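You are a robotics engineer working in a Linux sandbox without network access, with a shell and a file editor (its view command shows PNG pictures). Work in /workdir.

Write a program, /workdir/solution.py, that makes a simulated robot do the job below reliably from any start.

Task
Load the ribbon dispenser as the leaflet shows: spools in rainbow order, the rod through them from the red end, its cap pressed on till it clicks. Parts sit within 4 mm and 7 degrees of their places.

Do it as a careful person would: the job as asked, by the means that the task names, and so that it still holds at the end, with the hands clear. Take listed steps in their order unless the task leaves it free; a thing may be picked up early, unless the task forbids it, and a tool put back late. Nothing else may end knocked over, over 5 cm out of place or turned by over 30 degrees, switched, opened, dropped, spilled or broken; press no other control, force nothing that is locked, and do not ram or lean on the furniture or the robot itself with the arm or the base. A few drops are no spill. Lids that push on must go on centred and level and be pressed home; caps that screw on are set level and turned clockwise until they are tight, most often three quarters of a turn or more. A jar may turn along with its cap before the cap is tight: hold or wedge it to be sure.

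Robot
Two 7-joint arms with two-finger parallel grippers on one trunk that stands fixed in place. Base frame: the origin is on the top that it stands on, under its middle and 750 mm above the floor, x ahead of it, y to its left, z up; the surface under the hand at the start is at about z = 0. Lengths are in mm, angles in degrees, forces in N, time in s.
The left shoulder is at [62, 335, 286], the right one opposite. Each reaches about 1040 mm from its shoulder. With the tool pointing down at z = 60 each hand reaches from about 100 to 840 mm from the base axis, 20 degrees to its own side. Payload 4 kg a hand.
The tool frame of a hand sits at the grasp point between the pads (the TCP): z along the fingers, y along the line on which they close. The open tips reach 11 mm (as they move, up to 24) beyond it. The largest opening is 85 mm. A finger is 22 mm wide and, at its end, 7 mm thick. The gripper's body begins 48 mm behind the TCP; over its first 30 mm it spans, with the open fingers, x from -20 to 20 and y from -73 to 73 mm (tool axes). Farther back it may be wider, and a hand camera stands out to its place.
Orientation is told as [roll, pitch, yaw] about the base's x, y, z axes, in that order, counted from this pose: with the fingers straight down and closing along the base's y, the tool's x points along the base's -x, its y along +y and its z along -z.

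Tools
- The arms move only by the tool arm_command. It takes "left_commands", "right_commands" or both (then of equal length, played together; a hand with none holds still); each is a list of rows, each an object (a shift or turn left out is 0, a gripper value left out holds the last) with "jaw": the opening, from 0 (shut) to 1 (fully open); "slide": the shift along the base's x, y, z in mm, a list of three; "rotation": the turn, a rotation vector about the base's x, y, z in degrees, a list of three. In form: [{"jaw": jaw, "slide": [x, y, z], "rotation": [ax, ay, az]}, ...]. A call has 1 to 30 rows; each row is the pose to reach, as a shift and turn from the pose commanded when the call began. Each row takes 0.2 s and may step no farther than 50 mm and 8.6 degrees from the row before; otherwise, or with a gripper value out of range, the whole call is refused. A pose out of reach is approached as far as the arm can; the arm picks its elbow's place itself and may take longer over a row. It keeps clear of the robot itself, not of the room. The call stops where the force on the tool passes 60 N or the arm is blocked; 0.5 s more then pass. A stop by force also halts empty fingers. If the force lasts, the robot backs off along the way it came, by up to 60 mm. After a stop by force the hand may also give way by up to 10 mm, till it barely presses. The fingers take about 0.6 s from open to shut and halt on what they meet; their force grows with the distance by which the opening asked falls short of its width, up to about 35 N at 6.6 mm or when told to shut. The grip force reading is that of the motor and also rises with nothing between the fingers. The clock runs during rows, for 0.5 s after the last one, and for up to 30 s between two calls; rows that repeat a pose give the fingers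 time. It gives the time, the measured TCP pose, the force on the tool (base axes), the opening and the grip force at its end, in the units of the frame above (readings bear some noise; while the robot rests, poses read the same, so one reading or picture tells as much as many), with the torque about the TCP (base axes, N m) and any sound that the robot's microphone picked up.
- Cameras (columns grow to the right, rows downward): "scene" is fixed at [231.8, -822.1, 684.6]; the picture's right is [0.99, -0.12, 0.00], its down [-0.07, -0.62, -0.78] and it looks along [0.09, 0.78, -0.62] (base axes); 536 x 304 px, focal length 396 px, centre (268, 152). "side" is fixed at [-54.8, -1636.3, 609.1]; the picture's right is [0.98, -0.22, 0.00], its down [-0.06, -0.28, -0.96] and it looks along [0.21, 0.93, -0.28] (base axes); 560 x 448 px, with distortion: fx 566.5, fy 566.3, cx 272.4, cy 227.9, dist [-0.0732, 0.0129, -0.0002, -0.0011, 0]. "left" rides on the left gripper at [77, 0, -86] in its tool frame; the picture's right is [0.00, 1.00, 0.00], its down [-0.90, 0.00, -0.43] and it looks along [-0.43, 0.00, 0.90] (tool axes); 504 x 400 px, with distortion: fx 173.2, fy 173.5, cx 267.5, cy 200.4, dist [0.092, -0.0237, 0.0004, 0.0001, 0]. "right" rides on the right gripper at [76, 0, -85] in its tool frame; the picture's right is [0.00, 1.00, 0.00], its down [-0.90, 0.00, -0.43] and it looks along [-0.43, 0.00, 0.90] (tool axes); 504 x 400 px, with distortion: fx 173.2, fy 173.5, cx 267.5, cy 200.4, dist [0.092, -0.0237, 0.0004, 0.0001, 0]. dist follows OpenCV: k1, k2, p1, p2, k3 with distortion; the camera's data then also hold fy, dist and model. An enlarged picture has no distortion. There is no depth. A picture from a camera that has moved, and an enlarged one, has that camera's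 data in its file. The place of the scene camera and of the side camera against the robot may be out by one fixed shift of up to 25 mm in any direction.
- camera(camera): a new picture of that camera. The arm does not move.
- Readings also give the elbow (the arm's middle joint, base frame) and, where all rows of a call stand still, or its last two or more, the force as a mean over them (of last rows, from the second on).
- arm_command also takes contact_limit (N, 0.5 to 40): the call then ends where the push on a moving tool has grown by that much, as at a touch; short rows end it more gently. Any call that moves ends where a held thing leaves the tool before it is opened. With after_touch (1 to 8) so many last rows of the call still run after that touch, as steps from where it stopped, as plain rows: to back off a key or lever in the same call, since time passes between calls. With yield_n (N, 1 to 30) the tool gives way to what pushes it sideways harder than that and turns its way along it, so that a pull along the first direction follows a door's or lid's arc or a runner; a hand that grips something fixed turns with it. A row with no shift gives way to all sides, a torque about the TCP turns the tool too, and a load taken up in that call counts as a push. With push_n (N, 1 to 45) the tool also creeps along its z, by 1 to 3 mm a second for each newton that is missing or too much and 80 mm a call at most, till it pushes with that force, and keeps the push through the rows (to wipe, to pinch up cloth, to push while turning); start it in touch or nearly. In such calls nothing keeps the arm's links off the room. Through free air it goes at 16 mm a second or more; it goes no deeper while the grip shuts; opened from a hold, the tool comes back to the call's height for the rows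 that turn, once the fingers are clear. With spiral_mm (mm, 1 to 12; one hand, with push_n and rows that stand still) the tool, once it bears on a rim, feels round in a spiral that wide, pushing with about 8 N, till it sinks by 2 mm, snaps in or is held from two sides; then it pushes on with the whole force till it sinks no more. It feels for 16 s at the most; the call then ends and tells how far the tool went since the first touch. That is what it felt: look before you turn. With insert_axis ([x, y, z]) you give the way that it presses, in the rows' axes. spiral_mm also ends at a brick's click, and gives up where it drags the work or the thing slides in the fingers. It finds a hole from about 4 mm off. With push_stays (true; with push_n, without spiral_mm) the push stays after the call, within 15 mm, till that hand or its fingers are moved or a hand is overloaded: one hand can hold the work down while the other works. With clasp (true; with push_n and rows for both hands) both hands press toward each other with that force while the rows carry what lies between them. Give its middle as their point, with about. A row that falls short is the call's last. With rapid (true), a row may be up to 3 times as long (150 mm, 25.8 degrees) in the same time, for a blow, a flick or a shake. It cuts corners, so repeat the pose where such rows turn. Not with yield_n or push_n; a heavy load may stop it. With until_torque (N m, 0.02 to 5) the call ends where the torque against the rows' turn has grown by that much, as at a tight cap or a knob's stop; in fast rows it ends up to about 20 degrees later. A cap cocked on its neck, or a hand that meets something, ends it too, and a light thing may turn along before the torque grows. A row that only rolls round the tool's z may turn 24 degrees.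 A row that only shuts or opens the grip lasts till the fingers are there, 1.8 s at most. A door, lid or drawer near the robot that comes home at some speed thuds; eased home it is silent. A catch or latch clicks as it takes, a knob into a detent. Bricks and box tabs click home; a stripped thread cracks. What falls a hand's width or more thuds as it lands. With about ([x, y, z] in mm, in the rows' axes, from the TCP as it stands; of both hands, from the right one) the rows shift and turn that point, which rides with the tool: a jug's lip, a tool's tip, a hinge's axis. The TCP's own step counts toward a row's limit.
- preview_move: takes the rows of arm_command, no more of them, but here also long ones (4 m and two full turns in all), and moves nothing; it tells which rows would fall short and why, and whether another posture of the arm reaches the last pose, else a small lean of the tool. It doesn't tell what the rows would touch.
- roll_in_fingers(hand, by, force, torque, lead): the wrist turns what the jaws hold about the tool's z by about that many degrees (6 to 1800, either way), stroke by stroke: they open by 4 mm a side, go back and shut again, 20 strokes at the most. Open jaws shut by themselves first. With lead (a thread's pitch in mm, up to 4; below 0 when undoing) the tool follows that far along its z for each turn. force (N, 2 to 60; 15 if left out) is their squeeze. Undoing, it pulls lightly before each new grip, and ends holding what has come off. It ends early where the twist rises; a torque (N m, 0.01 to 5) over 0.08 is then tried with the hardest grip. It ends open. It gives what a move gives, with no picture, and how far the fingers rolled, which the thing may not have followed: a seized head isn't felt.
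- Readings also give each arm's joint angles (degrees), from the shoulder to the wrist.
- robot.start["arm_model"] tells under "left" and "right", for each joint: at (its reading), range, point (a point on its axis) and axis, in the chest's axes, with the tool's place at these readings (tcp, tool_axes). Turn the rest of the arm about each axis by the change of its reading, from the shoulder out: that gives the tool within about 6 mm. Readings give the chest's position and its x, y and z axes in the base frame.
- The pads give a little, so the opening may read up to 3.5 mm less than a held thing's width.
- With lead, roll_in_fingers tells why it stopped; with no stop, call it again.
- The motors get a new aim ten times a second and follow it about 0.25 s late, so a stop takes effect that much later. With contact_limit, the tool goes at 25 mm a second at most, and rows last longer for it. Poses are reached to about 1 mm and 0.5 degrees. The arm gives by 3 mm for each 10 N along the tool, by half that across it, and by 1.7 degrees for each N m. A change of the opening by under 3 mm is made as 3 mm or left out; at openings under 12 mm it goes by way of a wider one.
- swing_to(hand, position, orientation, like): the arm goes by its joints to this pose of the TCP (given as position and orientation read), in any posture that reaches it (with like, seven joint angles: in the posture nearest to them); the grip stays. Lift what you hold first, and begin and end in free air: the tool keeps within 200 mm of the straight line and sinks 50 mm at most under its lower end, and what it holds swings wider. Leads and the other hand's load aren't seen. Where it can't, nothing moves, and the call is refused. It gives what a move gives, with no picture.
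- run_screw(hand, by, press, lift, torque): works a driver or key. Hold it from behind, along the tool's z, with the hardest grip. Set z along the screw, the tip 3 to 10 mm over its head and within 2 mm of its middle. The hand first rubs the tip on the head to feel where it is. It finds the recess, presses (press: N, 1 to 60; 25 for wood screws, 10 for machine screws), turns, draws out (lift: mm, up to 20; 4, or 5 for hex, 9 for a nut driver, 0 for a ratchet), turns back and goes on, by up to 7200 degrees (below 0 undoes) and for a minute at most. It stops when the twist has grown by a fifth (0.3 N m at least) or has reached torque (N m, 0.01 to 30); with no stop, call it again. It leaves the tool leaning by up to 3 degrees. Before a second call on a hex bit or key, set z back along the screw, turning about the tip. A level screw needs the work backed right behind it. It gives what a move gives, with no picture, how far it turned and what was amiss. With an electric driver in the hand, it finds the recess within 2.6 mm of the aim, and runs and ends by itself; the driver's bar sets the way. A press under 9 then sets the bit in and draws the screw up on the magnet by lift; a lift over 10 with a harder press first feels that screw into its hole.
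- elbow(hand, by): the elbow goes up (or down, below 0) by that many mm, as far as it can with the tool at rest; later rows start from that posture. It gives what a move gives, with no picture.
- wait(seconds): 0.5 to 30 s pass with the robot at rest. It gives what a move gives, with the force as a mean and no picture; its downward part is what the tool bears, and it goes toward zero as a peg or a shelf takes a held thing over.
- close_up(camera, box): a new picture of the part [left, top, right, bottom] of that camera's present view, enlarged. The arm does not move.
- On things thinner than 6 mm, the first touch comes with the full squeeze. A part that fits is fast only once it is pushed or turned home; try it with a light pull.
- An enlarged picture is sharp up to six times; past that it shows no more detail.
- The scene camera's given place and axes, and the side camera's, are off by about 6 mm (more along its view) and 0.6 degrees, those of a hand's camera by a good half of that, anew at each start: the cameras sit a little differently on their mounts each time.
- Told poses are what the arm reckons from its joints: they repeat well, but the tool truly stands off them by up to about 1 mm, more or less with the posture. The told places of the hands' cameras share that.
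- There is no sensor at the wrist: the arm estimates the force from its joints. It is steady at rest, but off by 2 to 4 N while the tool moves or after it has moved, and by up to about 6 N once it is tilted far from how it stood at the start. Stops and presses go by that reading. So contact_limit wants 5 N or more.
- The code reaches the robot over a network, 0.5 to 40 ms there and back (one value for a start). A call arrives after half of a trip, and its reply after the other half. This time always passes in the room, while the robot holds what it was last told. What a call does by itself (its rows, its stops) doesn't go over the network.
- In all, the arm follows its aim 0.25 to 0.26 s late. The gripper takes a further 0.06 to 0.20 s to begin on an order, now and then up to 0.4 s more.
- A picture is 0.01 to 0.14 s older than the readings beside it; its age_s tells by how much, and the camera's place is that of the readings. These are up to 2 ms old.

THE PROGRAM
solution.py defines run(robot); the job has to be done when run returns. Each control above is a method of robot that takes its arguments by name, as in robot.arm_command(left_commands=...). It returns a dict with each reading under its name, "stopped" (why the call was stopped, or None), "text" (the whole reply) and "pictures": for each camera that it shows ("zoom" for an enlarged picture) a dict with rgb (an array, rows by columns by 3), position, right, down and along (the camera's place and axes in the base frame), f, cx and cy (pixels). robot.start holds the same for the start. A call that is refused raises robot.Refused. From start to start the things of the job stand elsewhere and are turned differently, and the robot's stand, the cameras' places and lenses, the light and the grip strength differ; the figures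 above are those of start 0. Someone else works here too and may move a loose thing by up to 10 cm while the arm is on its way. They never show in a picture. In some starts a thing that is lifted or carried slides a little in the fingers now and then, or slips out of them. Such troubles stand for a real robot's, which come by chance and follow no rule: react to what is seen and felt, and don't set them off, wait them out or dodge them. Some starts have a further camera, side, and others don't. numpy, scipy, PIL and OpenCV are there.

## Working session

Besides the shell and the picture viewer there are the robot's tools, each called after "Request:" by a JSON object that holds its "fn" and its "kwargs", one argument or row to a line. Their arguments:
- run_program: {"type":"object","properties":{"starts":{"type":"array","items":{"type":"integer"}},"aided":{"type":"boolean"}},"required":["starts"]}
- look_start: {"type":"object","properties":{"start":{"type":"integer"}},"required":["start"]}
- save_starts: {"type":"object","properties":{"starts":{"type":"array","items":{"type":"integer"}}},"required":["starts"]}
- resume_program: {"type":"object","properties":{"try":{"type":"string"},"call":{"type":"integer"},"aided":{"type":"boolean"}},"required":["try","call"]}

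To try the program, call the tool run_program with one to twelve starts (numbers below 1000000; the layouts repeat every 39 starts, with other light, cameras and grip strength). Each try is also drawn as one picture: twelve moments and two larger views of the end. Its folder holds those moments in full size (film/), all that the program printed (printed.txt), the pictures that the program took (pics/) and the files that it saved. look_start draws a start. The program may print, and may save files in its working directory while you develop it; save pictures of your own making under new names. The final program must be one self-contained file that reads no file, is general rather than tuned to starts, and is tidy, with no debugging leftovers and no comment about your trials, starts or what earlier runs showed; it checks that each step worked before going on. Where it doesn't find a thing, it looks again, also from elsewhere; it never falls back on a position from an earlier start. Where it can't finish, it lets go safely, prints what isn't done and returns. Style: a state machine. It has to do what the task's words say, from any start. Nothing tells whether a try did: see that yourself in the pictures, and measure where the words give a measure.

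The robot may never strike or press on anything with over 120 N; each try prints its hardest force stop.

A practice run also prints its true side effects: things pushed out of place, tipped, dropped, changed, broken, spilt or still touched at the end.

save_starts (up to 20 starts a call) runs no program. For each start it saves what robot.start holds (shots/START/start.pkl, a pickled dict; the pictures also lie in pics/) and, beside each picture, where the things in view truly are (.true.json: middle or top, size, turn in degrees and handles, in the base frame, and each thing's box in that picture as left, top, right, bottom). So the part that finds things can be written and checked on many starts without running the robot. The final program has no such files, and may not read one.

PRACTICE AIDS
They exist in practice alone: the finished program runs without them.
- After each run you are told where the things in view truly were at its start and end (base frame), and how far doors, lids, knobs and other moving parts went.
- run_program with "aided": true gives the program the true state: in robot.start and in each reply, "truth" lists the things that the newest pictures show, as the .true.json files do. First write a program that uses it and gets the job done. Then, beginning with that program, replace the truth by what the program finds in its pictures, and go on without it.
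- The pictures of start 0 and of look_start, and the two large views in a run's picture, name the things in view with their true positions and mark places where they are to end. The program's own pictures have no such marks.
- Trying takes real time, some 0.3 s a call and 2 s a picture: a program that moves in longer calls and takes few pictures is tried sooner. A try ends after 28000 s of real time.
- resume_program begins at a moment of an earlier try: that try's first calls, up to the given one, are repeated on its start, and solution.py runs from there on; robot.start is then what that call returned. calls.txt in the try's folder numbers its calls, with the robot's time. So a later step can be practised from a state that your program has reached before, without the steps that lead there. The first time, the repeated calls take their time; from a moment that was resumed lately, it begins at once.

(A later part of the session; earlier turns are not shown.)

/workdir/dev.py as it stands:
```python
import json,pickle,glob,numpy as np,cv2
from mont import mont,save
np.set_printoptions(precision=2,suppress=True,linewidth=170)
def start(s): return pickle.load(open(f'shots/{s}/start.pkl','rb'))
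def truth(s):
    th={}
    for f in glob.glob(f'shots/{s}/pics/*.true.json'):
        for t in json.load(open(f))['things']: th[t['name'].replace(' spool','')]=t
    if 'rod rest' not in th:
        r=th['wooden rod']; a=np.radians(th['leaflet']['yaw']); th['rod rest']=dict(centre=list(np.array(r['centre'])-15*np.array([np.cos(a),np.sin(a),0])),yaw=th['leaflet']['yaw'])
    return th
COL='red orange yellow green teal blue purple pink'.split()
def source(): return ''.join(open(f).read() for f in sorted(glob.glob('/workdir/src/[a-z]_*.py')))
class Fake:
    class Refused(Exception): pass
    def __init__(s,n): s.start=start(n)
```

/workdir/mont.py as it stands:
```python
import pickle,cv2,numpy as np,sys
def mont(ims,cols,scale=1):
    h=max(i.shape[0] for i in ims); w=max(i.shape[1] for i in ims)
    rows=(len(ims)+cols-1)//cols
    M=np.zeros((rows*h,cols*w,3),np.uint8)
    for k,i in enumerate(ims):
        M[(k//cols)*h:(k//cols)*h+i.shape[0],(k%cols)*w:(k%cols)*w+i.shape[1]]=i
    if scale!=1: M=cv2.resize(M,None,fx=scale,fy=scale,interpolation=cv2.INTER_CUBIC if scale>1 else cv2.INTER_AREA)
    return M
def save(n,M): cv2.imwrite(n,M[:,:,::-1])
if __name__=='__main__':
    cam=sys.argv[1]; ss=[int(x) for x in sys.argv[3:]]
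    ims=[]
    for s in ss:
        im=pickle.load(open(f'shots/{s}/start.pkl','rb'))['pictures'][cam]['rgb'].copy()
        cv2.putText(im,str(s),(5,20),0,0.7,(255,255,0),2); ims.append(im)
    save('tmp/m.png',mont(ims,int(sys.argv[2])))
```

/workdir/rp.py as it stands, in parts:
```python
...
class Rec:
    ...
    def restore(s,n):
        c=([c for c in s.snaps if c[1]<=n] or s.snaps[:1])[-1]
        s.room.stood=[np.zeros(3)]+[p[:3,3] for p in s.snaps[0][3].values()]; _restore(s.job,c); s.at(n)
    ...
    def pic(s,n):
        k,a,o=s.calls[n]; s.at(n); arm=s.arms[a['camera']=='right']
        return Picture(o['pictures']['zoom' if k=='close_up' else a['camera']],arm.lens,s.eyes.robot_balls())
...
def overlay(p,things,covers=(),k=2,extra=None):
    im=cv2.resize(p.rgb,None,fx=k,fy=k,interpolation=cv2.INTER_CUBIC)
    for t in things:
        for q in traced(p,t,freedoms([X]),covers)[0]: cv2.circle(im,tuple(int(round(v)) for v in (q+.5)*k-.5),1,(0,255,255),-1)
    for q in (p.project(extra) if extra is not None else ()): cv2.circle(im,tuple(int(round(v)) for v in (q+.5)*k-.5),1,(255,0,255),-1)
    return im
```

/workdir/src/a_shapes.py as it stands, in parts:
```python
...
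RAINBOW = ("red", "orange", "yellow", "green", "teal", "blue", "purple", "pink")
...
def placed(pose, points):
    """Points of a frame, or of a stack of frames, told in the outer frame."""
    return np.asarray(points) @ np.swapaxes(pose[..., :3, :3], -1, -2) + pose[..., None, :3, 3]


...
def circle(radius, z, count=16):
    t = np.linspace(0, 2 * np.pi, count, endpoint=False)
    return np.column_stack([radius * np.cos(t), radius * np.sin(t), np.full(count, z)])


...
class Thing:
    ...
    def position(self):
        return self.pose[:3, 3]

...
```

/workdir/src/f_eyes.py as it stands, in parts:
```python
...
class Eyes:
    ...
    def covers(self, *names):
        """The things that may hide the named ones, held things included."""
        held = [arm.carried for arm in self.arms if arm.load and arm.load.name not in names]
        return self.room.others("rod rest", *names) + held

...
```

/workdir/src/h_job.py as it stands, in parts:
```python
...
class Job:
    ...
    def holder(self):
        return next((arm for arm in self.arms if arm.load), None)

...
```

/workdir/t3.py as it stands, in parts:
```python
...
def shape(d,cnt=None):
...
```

Request:
{"fn": "run_program", "kwargs": {
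  "starts": [34,38,3,9,17,27],
  "aided": true
}}

```text
start 34: the program ran to its end; ended at 791 s after 406 calls; force stops 0; side effects: none; picture: runs/014_start34/film.png
truly, at the start (base frame, mm): ribbon dispenser middle [187.0, -188.0, 29.0], turned -135.0 degrees; red spool middle [408.0, -327.0, 11.0], turned -5.0 degrees; orange spool middle [199.0, -22.0, 11.0], turned 79.0 degrees; yellow spool middle [507.0, -405.0, 11.0], turned 127.0 degrees; green spool middle [340.0, 175.0, 11.0], turned 64.0 degrees; teal spool middle [313.0, 311.0, 11.0], turned -38.0 degrees; blue spool middle [225.0, -285.0, 11.0], turned -107.0 degrees; purple spool middle [218.0, 182.0, 11.0], turned 56.0 degrees; pink spool middle [315.0, -223.0, 11.0], turned 139.0 degrees; wooden rod middle [432.0, -93.0, 28.0], turned -171.0 degrees; end cap middle [209.0, -391.0, 13.0], turned -28.0 degrees; rod rest middle [429.0, -78.0, 15.0], turned -81.0 degrees; leaflet middle [627.0, -60.0, 133.0], turned -81.0 degrees; flameless candle middle [501.0, -709.0, 32.0], turned -79.0 degrees
truly, at the end (base frame, mm): ribbon dispenser middle [274.0, -126.0, 29.0], turned -90.0 degrees; red spool middle [274.0, -30.0, 39.0], turned 0.0 degrees; orange spool middle [274.0, -57.0, 39.0], turned 0.0 degrees; yellow spool middle [274.0, -84.0, 39.0], turned 0.0 degrees; green spool middle [274.0, -111.0, 39.0], turned 0.0 degrees; teal spool middle [274.0, -139.0, 39.0], turned 0.0 degrees; blue spool middle [274.0, -166.0, 40.0], turned -180.0 degrees; purple spool middle [274.0, -194.0, 39.0], turned 0.0 degrees; pink spool middle [275.0, -223.0, 39.0], turned -180.0 degrees; wooden rod middle [274.0, -120.0, 39.0], turned -179.0 degrees; end cap middle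 [315.0, 62.0, 13.0], turned 91.0 degrees; rod rest middle [429.0, -78.0, 15.0], turned -81.0 degrees
brace (cap): the arms are in each other's way
brace (cap): the knob is not where it was
Not done: rod, cap
t=791 calls=400 wall=719

start 38: the program ran to its end; ended at 43 s after 18 calls; force stops 0; side effects: none; picture: runs/014_start38/film.png
truly, at the start (base frame, mm): ribbon dispenser middle [454.0, 310.0, 29.0], turned 36.0 degrees; red spool middle [393.0, 125.0, 11.0], turned 23.0 degrees; orange spool middle [877.0, 185.0, 11.0], turned -15.0 degrees; yellow spool middle [237.0, 239.0, 11.0], turned -22.0 degrees; green spool middle [728.0, 229.0, 11.0], turned 66.0 degrees; teal spool middle [654.0, 102.0, 11.0], turned 52.0 degrees; blue spool middle [322.0, 26.0, 11.0], turned -132.0 degrees; purple spool middle [774.0, -6.0, 11.0], turned -154.0 degrees; pink spool middle [183.0, 148.0, 11.0], turned -93.0 degrees; wooden rod middle [522.0, -15.0, 28.0], turned 105.0 degrees; end cap middle [223.0, -79.0, 13.0], turned -164.0 degrees; rod rest middle [537.0, -10.0, 15.0], turned -165.0 degrees; leaflet middle [574.0, -206.0, 133.0], turned -165.0 degrees
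truly, at the end (base frame, mm): ribbon dispenser middle [454.0, 310.0, 29.0], turned 36.0 degrees; red spool middle [393.0, 125.0, 11.0], turned 23.0 degrees; orange spool middle [877.0, 185.0, 11.0], turned -15.0 degrees; yellow spool middle [237.0, 239.0, 11.0], turned -22.0 degrees; green spool middle [728.0, 229.0, 11.0], turned 66.0 degrees; teal spool middle [654.0, 102.0, 11.0], turned 52.0 degrees; blue spool middle [322.0, 26.0, 11.0], turned -132.0 degrees; purple spool middle [774.0, -6.0, 11.0], turned -154.0 degrees; pink spool middle [183.0, 148.0, 11.0], turned -93.0 degrees; wooden rod middle [522.0, -15.0, 28.0], turned 105.0 degrees; end cap middle [223.0, -79.0, 13.0], turned -164.0 degrees; rod rest middle [537.0, -10.0, 15.0], turned -165.0 degrees; leaflet middle [574.0, -206.0, 133.0], turned -165.0 degrees
fetch (red): no arm has a free way there
fetch (red): no arm has a free way there
fetch (red): no arm has a free way there
fetch (red): no arm has a free way there
fetch (red): no arm has a free way there
fetch (red): no arm has a free way there
fetch (red): no arm has a free way there
fetch (red): no arm has a free way there
Not done: red, orange, yellow, green, teal, blue, purple, pink, rod, cap
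t=43 calls=18 wall=86

start 3: the program ran to its end; ended at 515 s after 281 calls; force stops 0; side effects: none; picture: runs/014_start3/film.png
truly, at the start (base frame, mm): ribbon dispenser middle [174.0, -89.0, 29.0], turned 43.0 degrees; red spool middle [366.0, -397.0, 11.0], turned -150.0 degrees; orange spool middle [314.0, 333.0, 11.0], turned -124.0 degrees; yellow spool middle [322.0, -250.0, 11.0], turned -83.0 degrees; green spool middle [218.0, 141.0, 11.0], turned 27.0 degrees; teal spool middle [323.0, 186.0, 11.0], turned -114.0 degrees; blue spool middle [485.0, -355.0, 11.0], turned 117.0 degrees; purple spool middle [415.0, 348.0, 11.0], turned 81.0 degrees; pink spool middle [336.0, -72.0, 11.0], turned 82.0 degrees; wooden rod middle [444.0, 23.0, 28.0], turned -169.0 degrees; end cap middle [431.0, -241.0, 13.0], turned -131.0 degrees; leaflet middle [638.0, 61.0, 133.0], turned -79.0 degrees; rod rest middle [440.0, 37.0, 15.0], turned -79.0 degrees; flameless candle middle [501.0, -639.0, 32.0], turned -79.0 degrees
truly, at the end (base frame, mm): ribbon dispenser middle [329.0, -101.0, 29.0], turned 104.0 degrees; red spool middle [352.0, -194.0, 39.0], turned 14.0 degrees; orange spool middle [346.0, -167.0, 39.0], turned -166.0 degrees; yellow spool middle [339.0, -140.0, 39.0], turned 14.0 degrees; green spool middle [333.0, -115.0, 39.0], turned 14.0 degrees; teal spool middle [326.0, -88.0, 39.0], turned -166.0 degrees; blue spool middle [319.0, -61.0, 39.0], turned -166.0 degrees; purple spool middle [313.0, -34.0, 40.0], turned -166.0 degrees; pink spool middle [306.0, -7.0, 39.0], turned -166.0 degrees; wooden rod middle [330.0, -106.0, 39.0], turned -166.0 degrees; end cap middle [297.0, 30.0, 39.0], turned -166.0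 degrees; rod rest middle [440.0, 37.0, 15.0], turned -79.0 degrees; leaflet middle [638.0, 61.0, 133.0], turned -79.0 degrees; flameless candle middle [501.0, -639.0, 32.0], turned -79.0 degrees; candle cup middle [402.0, -658.0, 9.0], turned -79.0 degrees
Done: the spools are in rainbow order, the rod is through them and its cap is on.
t=515 calls=279 wall=429

start 9: the program ran to its end; ended at 747 s after 426 calls; force stops 0; side effects: none; picture: runs/014_start9/film.png
truly, at the start (base frame, mm): ribbon dispenser middle [169.0, -33.0, 29.0], turned -131.0 degrees; red spool middle [280.0, -191.0, 11.0], turned 178.0 degrees; orange spool middle [259.0, 202.0, 11.0], turned 110.0 degrees; yellow spool middle [226.0, -275.0, 11.0], turned 152.0 degrees; green spool middle [443.0, 263.0, 11.0], turned 172.0 degrees; teal spool middle [324.0, 305.0, 11.0], turned -6.0 degrees; blue spool middle [532.0, -276.0, 11.0], turned 87.0 degrees; purple spool middle [308.0, 89.0, 11.0], turned 180.0 degrees; pink spool middle [445.0, -309.0, 11.0], turned -22.0 degrees; wooden rod middle [431.0, -70.0, 28.0], turned -164.0 degrees; end cap middle [392.0, -270.0, 13.0], turned -128.0 degrees; leaflet middle [621.0, -17.0, 133.0], turned -74.0 degrees; rod rest middle [426.0, -56.0, 15.0], turned -74.0 degrees; flameless candle middle [501.0, -709.0, 32.0], turned -79.0 degrees
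truly, at the end (base frame, mm): ribbon dispenser middle [174.0, -52.0, 29.0], turned -100.0 degrees; red spool middle [191.0, 42.0, 39.0], turned 170.0 degrees; orange spool middle [186.0, 15.0, 39.0], turned -10.0 degrees; yellow spool middle [182.0, -12.0, 39.0], turned 170.0 degrees; green spool middle [177.0, -39.0, 39.0], turned 170.0 degrees; teal spool middle [172.0, -66.0, 40.0], turned -10.0 degrees; blue spool middle [167.0, -92.0, 39.0], turned -10.0 degrees; purple spool middle [162.0, -120.0, 39.0], turned -10.0 degrees; pink spool middle [157.0, -147.0, 40.0], turned -10.0 degrees; wooden rod middle [174.0, -47.0, 39.0], turned 170.0 degrees; end cap middle [313.0, 1.0, 13.0], turned -85.0 degrees; rod rest middle [426.0, -56.0, 15.0], turned -74.0 degrees; leaflet middle [621.0, -17.0, 133.0], turned -74.0 degrees; burner cap middle [287.0, 757.0, 185.0], turned -79.0 degrees; burner grate middle [170.0, 734.0, 185.0], turned -79.0 degrees
seat (orange): no arm has a free way there
seat (orange): no arm has a free way there
seat (orange): no arm has a free way there
aim (rod): the rod has shifted in the fingers
aim (rod): the rod has shifted in the fingers
Not done: cap
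t=747 calls=424 wall=647

start 17: the program ran to its end; ended at 685 s after 353 calls; force stops 0; side effects: none; picture: runs/014_start17/film.png
truly, at the start (base frame, mm): ribbon dispenser middle [234.0, -85.0, 29.0], turned -81.0 degrees; red spool middle [507.0, -373.0, 11.0], turned -10.0 degrees; orange spool middle [282.0, 142.0, 11.0], turned 27.0 degrees; yellow spool middle [298.0, -335.0, 11.0], turned 152.0 degrees; green spool middle [63.0, -173.0, 11.0], turned 52.0 degrees; teal spool middle [126.0, 203.0, 11.0], turned -131.0 degrees; blue spool middle [175.0, -388.0, 11.0], turned 102.0 degrees; purple spool middle [83.0, 140.0, 11.0], turned -53.0 degrees; pink spool middle [248.0, -543.0, 11.0], turned 149.0 degrees; wooden rod middle [348.0, -67.0, 28.0], turned -171.0 degrees; end cap middle [415.0, -256.0, 13.0], turned -3.0 degrees; leaflet middle [544.0, -35.0, 133.0], turned -81.0 degrees; rod rest middle [345.0, -52.0, 15.0], turned -81.0 degrees; flameless candle middle [430.0, -780.0, 32.0], turned -79.0 degrees; candle cup middle [332.0, -799.0, 9.0], turned -79.0 degrees; corner post middle [385.0, -891.0, 80.0], turned 11.0 degrees
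truly, at the end (base frame, mm): ribbon dispenser middle [234.0, -84.0, 29.0], turned -81.0 degrees; red spool middle [219.0, 11.0, 40.0], turned 9.0 degrees; orange spool middle [223.0, -16.0, 39.0], turned 9.0 degrees; yellow spool middle [227.0, -43.0, 39.0], turned -171.0 degrees; green spool middle [232.0, -70.0, 39.0], turned -171.0 degrees; teal spool middle [236.0, -98.0, 39.0], turned 9.0 degrees; blue spool middle [241.0, -125.0, 39.0], turned -171.0 degrees; purple spool middle [245.0, -152.0, 39.0], turned 9.0 degrees; pink spool middle [248.0, -543.0, 11.0], turned 149.0 degrees; wooden rod middle [348.0, -67.0, 28.0], turned -171.0 degrees; end cap middle [415.0, -256.0, 13.0], turned -3.0 degrees; candle cup middle [332.0, -799.0, 9.0], turned -79.0 degrees; corner post middle [326.0, -902.0, 80.0], turned -79.0 degrees; flameless candle middle [430.0, -780.0, 32.0], turned -79.0 degrees; corner post middle [385.0, -891.0, 80.0], turned 11.0 degrees; corner post middle [338.0, -961.0, 80.0], turned -79.0 degrees
Not done: pink, rod, cap
t=685 calls=352 wall=492

start 27: the program ran to its end; ended at 522 s after 294 calls; force stops 0; side effects: none; picture: runs/014_start27/film.png
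truly, at the start (base frame, mm): ribbon dispenser middle [539.0, 115.0, 29.0], turned -166.0 degrees; red spool middle [621.0, 275.0, 11.0], turned 45.0 degrees; orange spool middle [735.0, 102.0, 11.0], turned -123.0 degrees; yellow spool middle [210.0, 266.0, 11.0], turned -131.0 degrees; green spool middle [798.0, 15.0, 11.0], turned 46.0 degrees; teal spool middle [855.0, 178.0, 11.0], turned -61.0 degrees; blue spool middle [292.0, 188.0, 11.0], turned -30.0 degrees; purple spool middle [745.0, 253.0, 11.0], turned 170.0 degrees; pink spool middle [351.0, 10.0, 11.0], turned 177.0 degrees; wooden rod middle [566.0, 3.0, 28.0], turned 104.0 degrees; end cap middle [222.0, 45.0, 13.0], turned -155.0 degrees; leaflet middle [613.0, -190.0, 133.0], turned -166.0 degrees; rod rest middle [580.0, 7.0, 15.0], turned -166.0 degrees
truly, at the end (base frame, mm): ribbon dispenser middle [447.0, 150.0, 29.0], turned -120.0 degrees; red spool middle [495.0, 232.0, 39.0], turned -30.0 degrees; orange spool middle [481.0, 209.0, 39.0], turned 150.0 degrees; yellow spool middle [467.0, 185.0, 39.0], turned -30.0 degrees; green spool middle [453.0, 161.0, 39.0], turned -30.0 degrees; teal spool middle [440.0, 138.0, 39.0], turned 150.0 degrees; blue spool middle [426.0, 114.0, 39.0], turned -30.0 degrees; purple spool middle [412.0, 89.0, 39.0], turned 150.0 degrees; pink spool middle [398.0, 66.0, 39.0], turned 150.0 degrees; wooden rod middle [449.0, 154.0, 39.0], turned 150.0 degrees; end cap middle [379.0, 34.0, 39.0], turned -30.0 degrees; rod rest middle [580.0, 6.0, 15.0], turned -167.0 degrees; leaflet middle [613.0, -190.0, 133.0], turned -166.0 degrees
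seat (pink): the left arm was stopped: stopped (left hand): the held thing left the tool; the commanded pose is now the measured one
aim (rod): the rod has shifted in the fingers
Done: the spools are in rainbow order, the rod is through them and its cap is on.
t=522 calls=292 wall=439
```

```bash
cd /workdir && sed -n '/STATE fetch cap/,$p' runs/014_start34/log.txt | cut -c1-160 | head -24; echo; sed -n '/STATE aim/,$p' runs/014_start9/log.txt | cut -c1-160 | grep -E "STATE|hold|SETB|LOSE|home.*False" | head -30; grep -c search runs/014_start9/log.txt; echo; head -30 runs/014_start38/log.txt | cut -c1-160 | grep -v reach | head -14; N=8 ./lg 014_start17; grep -h "let go" runs/014*/log.txt
```

```text
 462.3 #259 STATE fetch cap
 466.2 #260   reach right 13.7 [ 210.3 -398.8   94.8] [-1.8  6.8 -7.1] dq 0
 467.3 #262   LOSE cap [('dispenser', 0.33, 355), ('dispenser', 0.24, 377), ('cap', 0.09, 96)]
 467.3 #262   home? cap False ('cap', 0.06, 97) [ 2.4  0.7 -0.9]
 467.3 #262   look dis:1.9 | lost ['cap'] votes 8.8 leaf
 467.3 #262   LOSE cap [('cap', 0.51, 59), ('cap', 0.3, 55), ('cap', 0.44, 64)]
 467.3 #262 STATE search cap
 471.7 #264   reach left 1.3 [ 329.6 -271.1  145.4] [-5.7 -5.7 -5.9] dq 1
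 471.7 #265   look cap:1.0 | lost [] votes 8.8 leaf
 471.7 #265 STATE fetch cap
 476.4 #266   reach right 14.3 [ 164.8 -374.    94.9] [-6.1  3.5 -7.1] dq 2
 477.3 #268   look cap:0.7 dis:1.5 | lost [] votes 9.5 leaf
 482.0 #271   grip 23.6
 483.3 #272 STATE brace cap
 490.5 #275 REFUSED swing_to it found no way there; nothing moved
 497.2 #277   reach right 8.8 [ 277.5 -305.   111.7] [-1.9  7.1 -6.8] dq 1
 497.2 #277 SETBACK the arms are in each other's way
 497.2 #277 STATE recover cap
 497.2 #277 STATE brace cap
 500.2 #278   reach right 9.9 [ 277.5 -305.   111.8] [-1.9  7.1 -6.8] dq 1
 506.0 #280   reach left 5.8 [272.8  12.3 119. ] [  0.   0. -10.] dq 2
 506.9 #282   look dis:0.7 | lost [] votes 9.5 leaf
 506.9 #282   LOSE rod [('dispenser', 0.42, 112), ('dispenser', 0.37, 99), ('dispenser', 0.15, 99)]
 506.9 #282 SETBACK the knob is not where it was

 530.7 #264 STATE aim rod
 546.5 #272   hold [('dispenser', 0.85, 180), ('rod', 0.82, 183)] [-1.   0.5 -0.6] 0.4
 548.7 #275   hold [('dispenser', 0.86, 180), ('rod', 0.71, 106)] [-0.8 -0.5 -0. ] 0.7
 548.7 #275 SETBACK the rod has shifted in the fingers
 548.7 #275 STATE recover rod
 550.1 #276 STATE aim rod
 562.3 #283   hold [('dispenser', 0.83, 180), ('rod', 0.82, 169)] [ 1.8  1.1 -0.3] 1.1
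 564.5 #286   hold [('dispenser', 0.83, 180), ('rod', 0.69, 90)] [-1.7 -0.1  0.6] 1.3
 564.5 #286 SETBACK the rod has shifted in the fingers
 564.5 #286 STATE recover rod
 565.9 #287 STATE aim rod
 577.1 #294   hold [('dispenser', 0.85, 173), ('rod', 0.82, 169)] [ 3.  -0.3 -0.1] 1.1
 579.3 #297   hold [('dispenser', 0.83, 175), ('rod', 0.81, 90)] [ 0.5  0.2 -0.2] 0.2
 579.3 #297 STATE thread rod
 603.6 #320 STATE fetch cap
 608.9 #323   LOSE cap [('dispenser', 0.43, 119), ('dispenser', 0.19, 106), ('cap', 0.11, 64)]
 608.9 #323 STATE fetch cap
 618.2 #330 STATE brace cap
 618.2 #330 STATE set_down cap
 635.9 #336   hold [('dispenser', 0.18, 310), ('cap', 0.8, 94)] [-0.  -1.   1.3] 0.5
 642.7 #341 STATE fetch cap
 650.8 #347 STATE brace cap
 650.8 #347 STATE set_down cap
 653.0 #349   hold [('dispenser', 0.19, 323), ('cap', 0.8, 93)] [-0.2 -1.1  0.4] 0.3
 659.8 #354 STATE fetch cap
 668.6 #361 STATE brace cap
 668.6 #361 STATE set_down cap
 670.8 #363   hold [('dispenser', 0.2, 325), ('cap', 0.76, 93)] [-0.2 -0.9  0.3] 0.4
 677.4 #368 STATE fetch cap
 686.0 #375 STATE brace cap
15

   0.0 #0 STATE survey red
   0.0 #0   look blu:9.1 gre:5.7 ora:6.8 red:7.6 yel:6.0 | lost [] votes 0.0 
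   0.0 #0   look blu:8.5 cap:9.5 pur:4.7 red:6.8 tea:3.8 yel:9.2 | lost [] votes 0.0 
   7.0 #2   look blu:10.1 cap:13.9 dis:1.2 gre:2.7 red:8.5 tea:4.7 yel:8.2 | lost [] votes 0.0 
  11.7 #4   look blu:2.2 cap:5.1 dis:1.8 red:2.3 yel:4.2 | lost [] votes 0.0 
  17.9 #6   LOSE dispenser [('dispenser', 0.32, 109), ('dispenser', 0.39, 33), ('dispenser', 0.92, 18)]
  17.9 #6   look blu:2.3 cap:0.7 red:1.0 tea:0.6 yel:1.1 | lost ['dispenser'] votes 0.0 
  21.7 #8   look blu:1.4 pur:6.0 rod:1.8 | lost ['dispenser'] votes 0.0 leaf
  24.8 #10   look blu:1.3 cap:1.9 | lost ['dispenser'] votes 0.0 leaf
  34.5 #14   look blu:2.9 cap:4.1 pur:1.7 red:2.5 rod:1.1 tea:1.4 | lost ['dispenser'] votes 0.0 leaf
  34.5 #14 STATE search red
  38.5 #16   look pin:2.6 red:1.9 yel:1.3 | lost [] votes 1.0 leaf
  38.5 #16 STATE find_label red
  42.6 #18   look dis:2.9 red:2.0 | lost [] votes 2.0 leaf
== 014_start17
  30.4 #16 STATE search red
  35.3 #19 STATE search red
  40.6 #21   LOSE dispenser [('dispenser', 0.42, 168), ('dispenser', 0.22, 224), ('dispenser', 0.25, 214)]
  40.6 #21 STATE search red
  44.0 #23 STATE search red
  48.0 #25 STATE search red
  51.1 #27 STATE search red
  56.4 #29 STATE search red
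 496.9 #277   let go [-1.8 -1.8  1.5]
 500.0 #280   let go [ 0.3  3.8 -0.3]
 495.6 #265   let go [0.3 1.7 1.1]
 499.0 #268   let go [-0.2 -3.6  1.8]
 639.3 #338   let go [ 1.9 -0.4 -1.3]
 656.4 #351   let go [ 2.  -0.5 -0.4]
 674.2 #365   let go [ 1.8 -1.4 -0.8]
 691.5 #379   let go [ 0.9 -1.1 -1.1]
 708.9 #393   let go [ 1.5 -0.2 -1.4]
 726.8 #407   let go [ 0.6 -1.3  1.3]
 744.1 #421   let go [ 1.2 -1.  -0.3]
```

```bash
cd /workdir && tail -5 runs/014_start17/log.txt | cut -c1-150; grep -c "STATE search" runs/014_start17/log.txt; grep "pin:" runs/014_start17/log.txt | head -3 | cut -c1-150; cat > tmp/t9.py <<'EOF'
from rp import *
from mont import *
ims=[]
for run,n,name in (('014_start34',262,'cap'),('014_start34',282,'rod'),('014_start9',323,'cap'),('014_start9',275,'rod')):
    r=Rec(run); r.restore(n-1); p=r.pic(n); t=r.room.things.get(name) or r.job.holder.carried; c=r.eyes.covers(name)
    ims.append(overlay(p,[t],c,k=1)[:400,:504])
r=Rec('014_start38'); r.restore(18); print({k:(t.position.round().tolist()) for k,t in r.room.things.items() if k not in RAINBOW})
def mapim(r):
    m=r.room.margins; im=np.dstack([(m[...,0]>0)*255,(m[...,1]>0)*160,r.room.bare*255]).astype(np.uint8)
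    im=cv2.resize(im,None,fx=3,fy=3,interpolation=cv2.INTER_NEAREST)
    for t in r.room.things.values():
        for q in placed(t.pose,t.shape.corners): cv2.circle(im,tuple(int(v) for v in ((q[:2]-r.room.CORNER)*.3+1)[::-1]),1,(255,0,0),-1)
    return cv2.resize(im[::-1,::-1],(504,400),interpolation=cv2.INTER_AREA)
ims.append(mapim(r))
r=Rec('014_start17'); r.restore(340); print({k:(t.position.round().tolist()) for k,t in r.room.things.items() if k in('pink',)},r.room.lost); ims.append(mapim(r))
save('tmp/m.png',mont(ims,3,0.85))
EOF
./py tmp/t9.py
```

```text
 684.8 #351   reach right 0.9 [ 215.9 -668.9  215.8] [-4.   0.7 -9.1] dq 0
 684.8 #352   look pin:2.4 | lost [] votes 4.5 leaf
 684.8 #352 STATE give_up pink
 684.8 #352 STATE recover pink
 684.8 #352 END wall 492 [array([ 0.9,  4. , -4.6, -0.3, -0.1,  0.1]), array([ 2.6,  2.4, -6.7,  0.1,  0.1,  0.2])]
58
 268.7 #121   look blu:1.6 cap:1.3 dis:0.9 gre:0.9 pin:1.8 red:2.0 yel:1.7 | lost [] votes 2.2 leaf
 314.8 #146   look blu:7.8 cap:4.1 dis:3.0 gre:7.2 ora:1.6 pin:10.0 pur:2.7 tea:1.9 yel:5.3 | lost [] votes 2.6 leaf
 350.6 #165   look blu:0.9 pin:1.9 yel:1.2 | lost [] votes 2.6 leaf
{'dispenser': [452.0, 312.0, 0.0], 'cap': [222.0, -75.0, 12.0], 'rod': [645.0, 19.0, 28.0], 'rod rest': [538.0, -12.0, 0.0], 'leaflet': [547.0, -114.0, 0.0]}
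{'pink': [248.0, -544.0, 11.0]} {'pink'}
```

View /workdir/tmp/m.png

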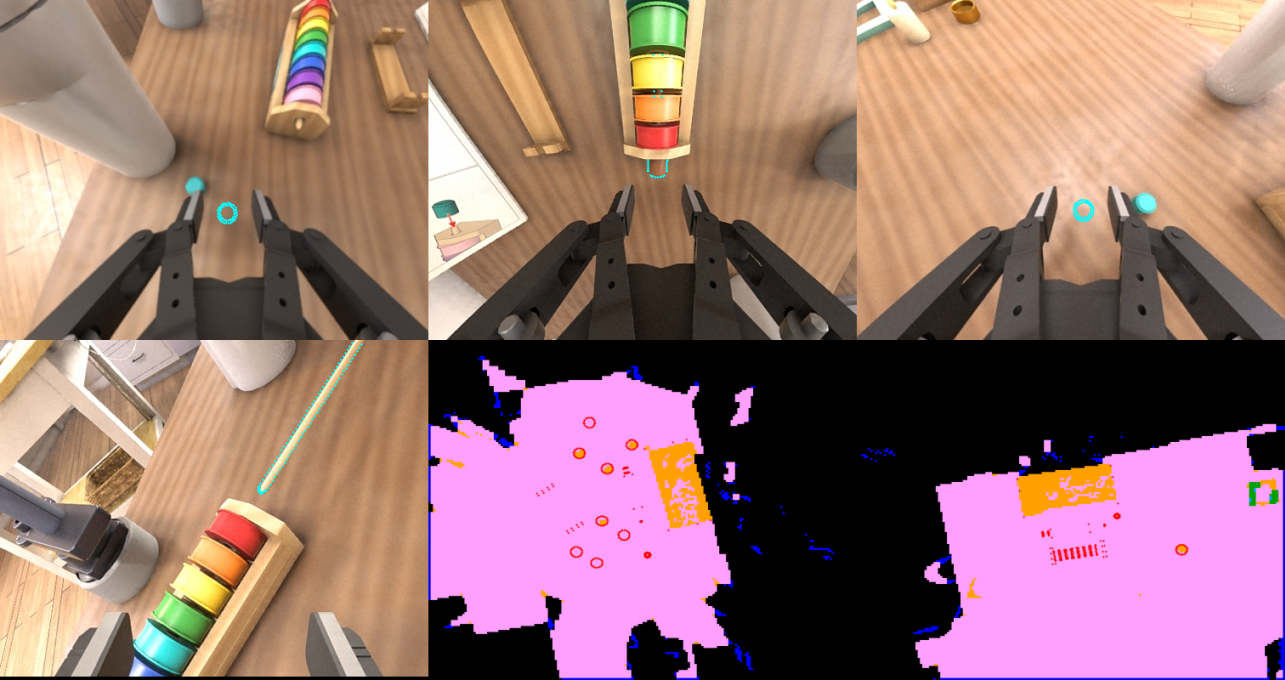

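```bash
cd /workdir; ls; wc -l src/*.py; cat build.sh; cat src/a_shapes.py
```

```text
a1.py
a2.py
a3.py
a4.py
a5.py
a6.py
a7.py
a8.py
a9.py
build.sh
cp.py
dev.py
devtools.py
ed.py
f1.py
f2.py
f3.py
kin0.py
lg
lib0.py
mkres.py
ml.py
mont.py
mp.py
off.py
pics
py
rp.py
runs
shots
sim.py
simall.sh
solution.py
src
start0
survey.py
t1.py
t2.py
t3.py
t4.py
t5.py
tg.py
tk.py
tmp
top.py
tri.py
ts.py
tt.py
x_collect.py
x_log.py
   269 src/a_shapes.py
   268 src/b_picture.py
   124 src/c_finding.py
   201 src/d_arms.py
   322 src/e_planner.py
   412 src/f_eyes.py
   279 src/g_tactics.py
   434 src/h_job.py
  2309 total
#!/bin/bash
# build.sh [extra files]: concatenates the parts into solution.py
cd /workdir; cat src/[a-z]_*.py "$@" > solution.py; python -c "import ast;ast.parse(open('solution.py').read())"; wc -l solution.py
"""Loads the ribbon dispenser: eight spools in rainbow order, the rod, then its cap.

The hand cameras find and measure every part by fitting its outline. A planner with
a model of both arms picks the grasps, postures and paths. Job is the state machine.
Lengths are in mm, angles in degrees, poses are 4 x 4 matrices in the base frame.
"""
from collections import Counter, namedtuple
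from contextlib import suppress
from copy import copy
from functools import cached_property, lru_cache
from itertools import product

import cv2
import numpy as np
from scipy import ndimage
from scipy.optimize import least_squares
from scipy.sparse.csgraph import dijkstra
from scipy.spatial import ConvexHull
from scipy.spatial.distance import cdist
from scipy.spatial.transform import Rotation

RAINBOW = ("red", "orange", "yellow", "green", "teal", "blue", "purple", "pink")
X, Y, Z = np.eye(3)


class Setback(Exception):
    """A step did not work out; the state machine looks again and retries."""


class NoWay(Setback):
    """The arms cannot get to where a step needs them."""


# ------------------------------------------------------------------ geometry

def unit(vectors):
    return vectors / np.maximum(np.linalg.norm(vectors, axis=-1, keepdims=True), 1e-9)


def turn(degrees):
    """The rotation matrix of a rotation vector."""
    return Rotation.from_rotvec(degrees, degrees=True).as_matrix()


def make_pose(position=(0, 0, 0), rotation=np.eye(3)):
    pose = np.tile(np.eye(4), (*np.shape(position)[:-1], 1, 1))
    pose[..., :3, :3], pose[..., :3, 3] = rotation, position
    return pose


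def aimed(position, axis, hint=X):
    """A pose whose z lies along the axis and whose x is as near the hint as can be."""
    z = unit(np.asarray(axis, float))
    side = np.cross(z, hint)
    y = unit(side if np.linalg.norm(side) > 1e-3 else np.cross(z, np.roll(hint, 1)))
    return make_pose(position, np.column_stack([np.cross(y, z), y, z]))


def shifted(pose, by):
    moved = np.array(pose)
    moved[..., :3, 3] += by
    return moved


def placed(pose, points):
    """Points of a frame, or of a stack of frames, told in the outer frame."""
    return np.asarray(points) @ np.swapaxes(pose[..., :3, :3], -1, -2) + pose[..., None, :3, 3]


def local(pose, points):
    return (np.asarray(points) - pose[:3, 3]) @ pose[:3, :3]


def difference(start, end):
    """The shift and the rotation vector that lead from one pose to another."""
    rotation = Rotation.from_matrix(end[:3, :3] @ start[:3, :3].T)
    return end[:3, 3] - start[:3, 3], rotation.as_rotvec(degrees=True)


def distance(a, b):
    return float(np.linalg.norm(a[:3, 3] - b[:3, 3]))


def angle(a, b):
    return float(np.degrees(np.arccos(np.clip(unit(a) @ unit(b), -1, 1))))


def circle(radius, z, count=16):
    t = np.linspace(0, 2 * np.pi, count, endpoint=False)
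    return np.column_stack([radius * np.cos(t), radius * np.sin(t), np.full(count, z)])


def lattice(xs, ys, zs):
    return np.array(list(product(xs, ys, zs)), float)


def grid(corner, counts, step):
    """Spots on the table, in rows along x and columns along y."""
    return np.dstack([np.indices(counts).transpose(1, 2, 0) * step + corner, np.zeros(counts)])


def inside_hull(corners, spots, border):
    """Which spots lie, seen from above, within a border round the corners' hull."""
    sides = ConvexHull(corners[:, :2], qhull_options="QJ").equations
    return (spots[..., :2] @ sides[:, :2].T + sides[:, 2]).max(axis=-1) < border


def balls(centres, radius):
    centres = np.atleast_2d(centres)
    return np.column_stack([centres, np.full(len(centres), radius)])


def stroke(start, end, spacing=4.0):
    """Points along a straight edge, each followed by the edge's direction."""
    start, end = np.asarray(start, float), np.asarray(end, float)
    count = max(2, int(np.linalg.norm(end - start) / spacing))
    points = start + np.outer((np.arange(count) + 0.5) / count, end - start)
    return np.hstack([points, np.tile(unit(end - start), (count, 1))])


def hoop(radius, z, count):
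    """Points along a circular edge, each followed by the edge's direction."""
    points = circle(radius, z, count)
    return np.hstack([points, unit(np.cross(Z, points))])


# -------------------------------------------------------------------- shapes

class Shape:
    """Convex pieces, sharp edges, round sides (r0, z0, r1, z1) and a filling of balls.

    Coloured rings (radius, z, outward, upward) give painted spots and the way they face.
    Marks are circles on the end faces, which count only where these are well in view.
    """

    def __init__(self, pieces, edges=(), barrels=(), filling=None, rings=(), marks=()):
        self.corners = np.vstack(pieces)
        self.planes = [np.unique(ConvexHull(piece).equations.round(4), axis=0) for piece in pieces]
        self.edges, self.marks, self.barrels, self.filling = list(edges), marks, barrels, filling
        self.paint = np.array([circle(*ring[:2], 40) for ring in rings]).reshape(-1, 3)
        self.facing = np.array([circle(*ring[2:], 40) for ring in rings]).reshape(-1, 3)

    def outline(self, eye):
        """The edges and the silhouette lines for an eye given in the shape's frame."""
        lines = self.edges + [mark for mark in self.marks
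                              if unit(eye - mark[0, 2] * Z)[2] * np.sign(mark[0, 2]) > 0.25]
        heading, away = np.arctan2(eye[1], eye[0]), np.hypot(eye[0], eye[1])
        for r0, z0, r1, z1 in self.barrels:
            grazing = (r0 + (r1 - r0) * (eye[2] - z0) / (z1 - z0)) / max(away, 1e-6)
            if abs(grazing) < 0.95:
                for t in heading + np.arccos(grazing) * np.array([-1, 1]):
                    out = np.array([np.cos(t), np.sin(t), 0])
                    lines.append(stroke(out * r0 + Z * z0, out * r1 + Z * z1,
                                        np.clip(abs(z1 - z0) / 10, 0.7, 4)))
        return np.vstack(lines)


def drum(*rims):
    return np.vstack([circle(radius, z, 24) for radius, z in rims])


SPOOL_RADIUS, SPOOL_HALF = 25.0, 11.0
SPOOL = Shape([drum((24.7, -11), (24.7, 11))], [hoop(24.7, z, 48) for z in (-11, 11)],
              marks=[hoop(radius, z, count) for z in (-11, 11) for radius, count in ((11, 32), (6.5, 16))],
              filling=np.vstack([balls(circle(15, z, 8), 11) for z in (-2, 2)]),
              rings=[(24, z, 1, 0) for z in (-5, 0, 5)]
              + [(radius, 11 * side, 0, side) for radius in (16, 20) for side in (-1, 1)])

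# The cap's z points from its opening to its closed top.
CAP_RADIUS, CAP_HALF = 12.0, 12.5
CAP = Shape([drum((12, -12.5), (12, 9.5), (9, 12.5))],
            [hoop(9, 12.5, 32), hoop(12, 9.5, 32), hoop(12, -12.5, 32)],
            [(12, -12.5, 12, 9.5)], balls([[0, 0, -3], [0, 0, 3]], 14),
            [(12, -5, 1, 0), (12, 3, 1, 0), (5, 12.5, 0, 1), (9, -12.5, 0, -1)])

# The rod's origin is the middle of its knob and its z points to its tip.
KNOB_HALF, ROD_TIP, ROD_REST_HEIGHT = 13.5, 268.5, 28.0
ROD = Shape([drum((9, -13.5), (12, -10.5), (12, 12), (10.5, 13.5)),
             drum((4, 13.5), (4, 263.5), (1.5, ROD_TIP))],
            [hoop(9, -13.5, 20), hoop(10.5, 13.5, 20), hoop(1.5, ROD_TIP, 10)],
            [(12, -10.5, 12, 12), (4, 14, 4, 263.5), (4, 263.5, 1.5, ROD_TIP)],
            np.vstack([balls([0, 0, 0], 15), balls(lattice([0], [0], range(20, 269, 8)), 5)]))
KNOB = Shape([drum((9, -13.5), (12, -10.5), (12, 12), (10.5, 13.5))],
             [hoop(9, -13.5, 20), hoop(10.5, 13.5, 20)], [(12, -10.5, 12, 12)])

# The rest's origin is the middle of its underside; its x points to the rod's tip.
ROD_REST = Shape([lattice((-85, 85), (-20, 20), (0, 30))])
REST_FROM_KNOB = 112.5

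# The dispenser's x runs from the red end to the pink end; its label faces -y.
END_OUTSIDE, END_INSIDE, SIDE_OUTSIDE, SIDE_INSIDE = 120.5, 108.5, 40.0, 26.3
HOLE_HEIGHT, SEAT_HEIGHT, WALL_HEIGHT = 39.4, 39.0, 30.5
DIVIDERS = np.arange(-3, 4) * 27.6
SLOTS = np.convolve([-END_INSIDE - 0.5, *DIVIDERS, END_INSIDE + 0.5], (0.5, 0.5), "valid")


def dispenser_shape():
    gable = [(-40, 1.5), (-40, 39.5), (-14, 57.4), (14, 57.4), (40, 39.5), (40, 1.5)]
    pieces = [lattice((-END_INSIDE, END_INSIDE), (-SIDE_OUTSIDE, SIDE_OUTSIDE), (0, WALL_HEIGHT))]
    edges = [stroke((x + face, -25, WALL_HEIGHT), (x + face, 25, WALL_HEIGHT), 6)
             for x in DIVIDERS for face in (-0.5, 0.5)]
    for side in (-1, 1):
        faces = side * END_INSIDE, side * END_OUTSIDE
        pieces.append(np.array([(x, y, z) for x in faces for y, z in gable], float))
        for x in faces:
            edges += [stroke((x, *a), (x, *b), 2.5) for a, b in zip(gable[1:4], gable[2:5])]
            edges.append(hoop(6.5, x, 16)[:, [2, 0, 1, 5, 3, 4]] + (0, 0, HOLE_HEIGHT, 0, 0, 0))
        edges += [stroke((faces[1], *gable[a]), (faces[1], *gable[b]))
                  for a, b in ((0, 1), (4, 5), (5, 0))]
        edges += [stroke((-END_INSIDE, side * y, z), (END_INSIDE, side * y, z), 6) for y, z in
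                  ((SIDE_INSIDE, WALL_HEIGHT), (SIDE_OUTSIDE, WALL_HEIGHT), (SIDE_OUTSIDE, 1.5))]
    filling = np.vstack([balls(lattice(np.linspace(-105, 105, 9), (-24, 24), (19,)), 19),
                         balls(lattice(np.linspace(-100, 100, 9), (0,), (40,)), 27)])
    return Shape(pieces, edges, filling=filling)


DISPENSER = dispenser_shape()

# The leaflet's origin is the middle of its lower edge; it leans back along y.
LEAFLET_HALF, LEAFLET_LEAN, LEAFLET_DEPTH, LEAFLET_HEIGHT = 210, 134, 193, 265
LEAFLET = Shape(
    [np.vstack([lattice((-LEAFLET_HALF, LEAFLET_HALF), (0, LEAFLET_DEPTH), (0,)),
                lattice((-LEAFLET_HALF, LEAFLET_HALF), (LEAFLET_LEAN, LEAFLET_DEPTH),
                        (LEAFLET_HEIGHT,))])],
    [stroke((-LEAFLET_HALF, 0, 0), (LEAFLET_HALF, 0, 0), 8)]
    + [stroke((x, 0, 0), (x, LEAFLET_LEAN, LEAFLET_HEIGHT), 8)
       for x in (-LEAFLET_HALF, LEAFLET_HALF)])

SHAPES = {"dispenser": DISPENSER, "rod": ROD, "knob": KNOB, "rod rest": ROD_REST,
          "cap": CAP, "leaflet": LEAFLET, **dict.fromkeys(RAINBOW, SPOOL)}

# Where each part belongs, in the dispenser's frame.
HOMES = {"rod": aimed((-END_OUTSIDE - KNOB_HALF, 0, HOLE_HEIGHT), X, Z),
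         "cap": aimed((END_OUTSIDE + CAP_HALF, 0, HOLE_HEIGHT), X, Z),
         **{name: aimed((x, 0, SEAT_HEIGHT), X, Z) for name, x in zip(RAINBOW, SLOTS)}}


class Thing:
    def __init__(self, name, pose):
        self.name, self.shape, self.pose = name, SHAPES[name], pose

    @property
    def position(self):
        return self.pose[:3, 3]

    @property
    def axis(self):
        return self.pose[:3, 2]

    def distances(self, points):
        """A lower bound of each point's distance from the thing, below zero inside it."""
        points = local(self.pose, points)
        return np.min([(points @ planes[:, :3].T + planes[:, 3]).max(axis=-1)
                       for planes in self.shape.planes], axis=0)

    def hides(self, eye, points, skin=0.4):
        """Which points the thing covers from the eye; its outermost skin does not count."""
        eye, points = local(self.pose, eye), local(self.pose, points)
        hidden = np.zeros(len(points), bool)
        for planes in self.shape.planes:
            height = points @ planes[:, :3].T + planes[:, 3] + skin
            rate = (eye - points) @ planes[:, :3].T
            crossing = -height / np.where(np.abs(rate) < 1e-9, 1e-9, rate)
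            enters = np.where(rate < 0, crossing, 0).max(axis=1)
            leaves = np.where(rate >= 0, crossing, 1).min(axis=1)
            hidden |= np.maximum(enters, 0) < np.minimum(leaves, 1)
        return hidden
```

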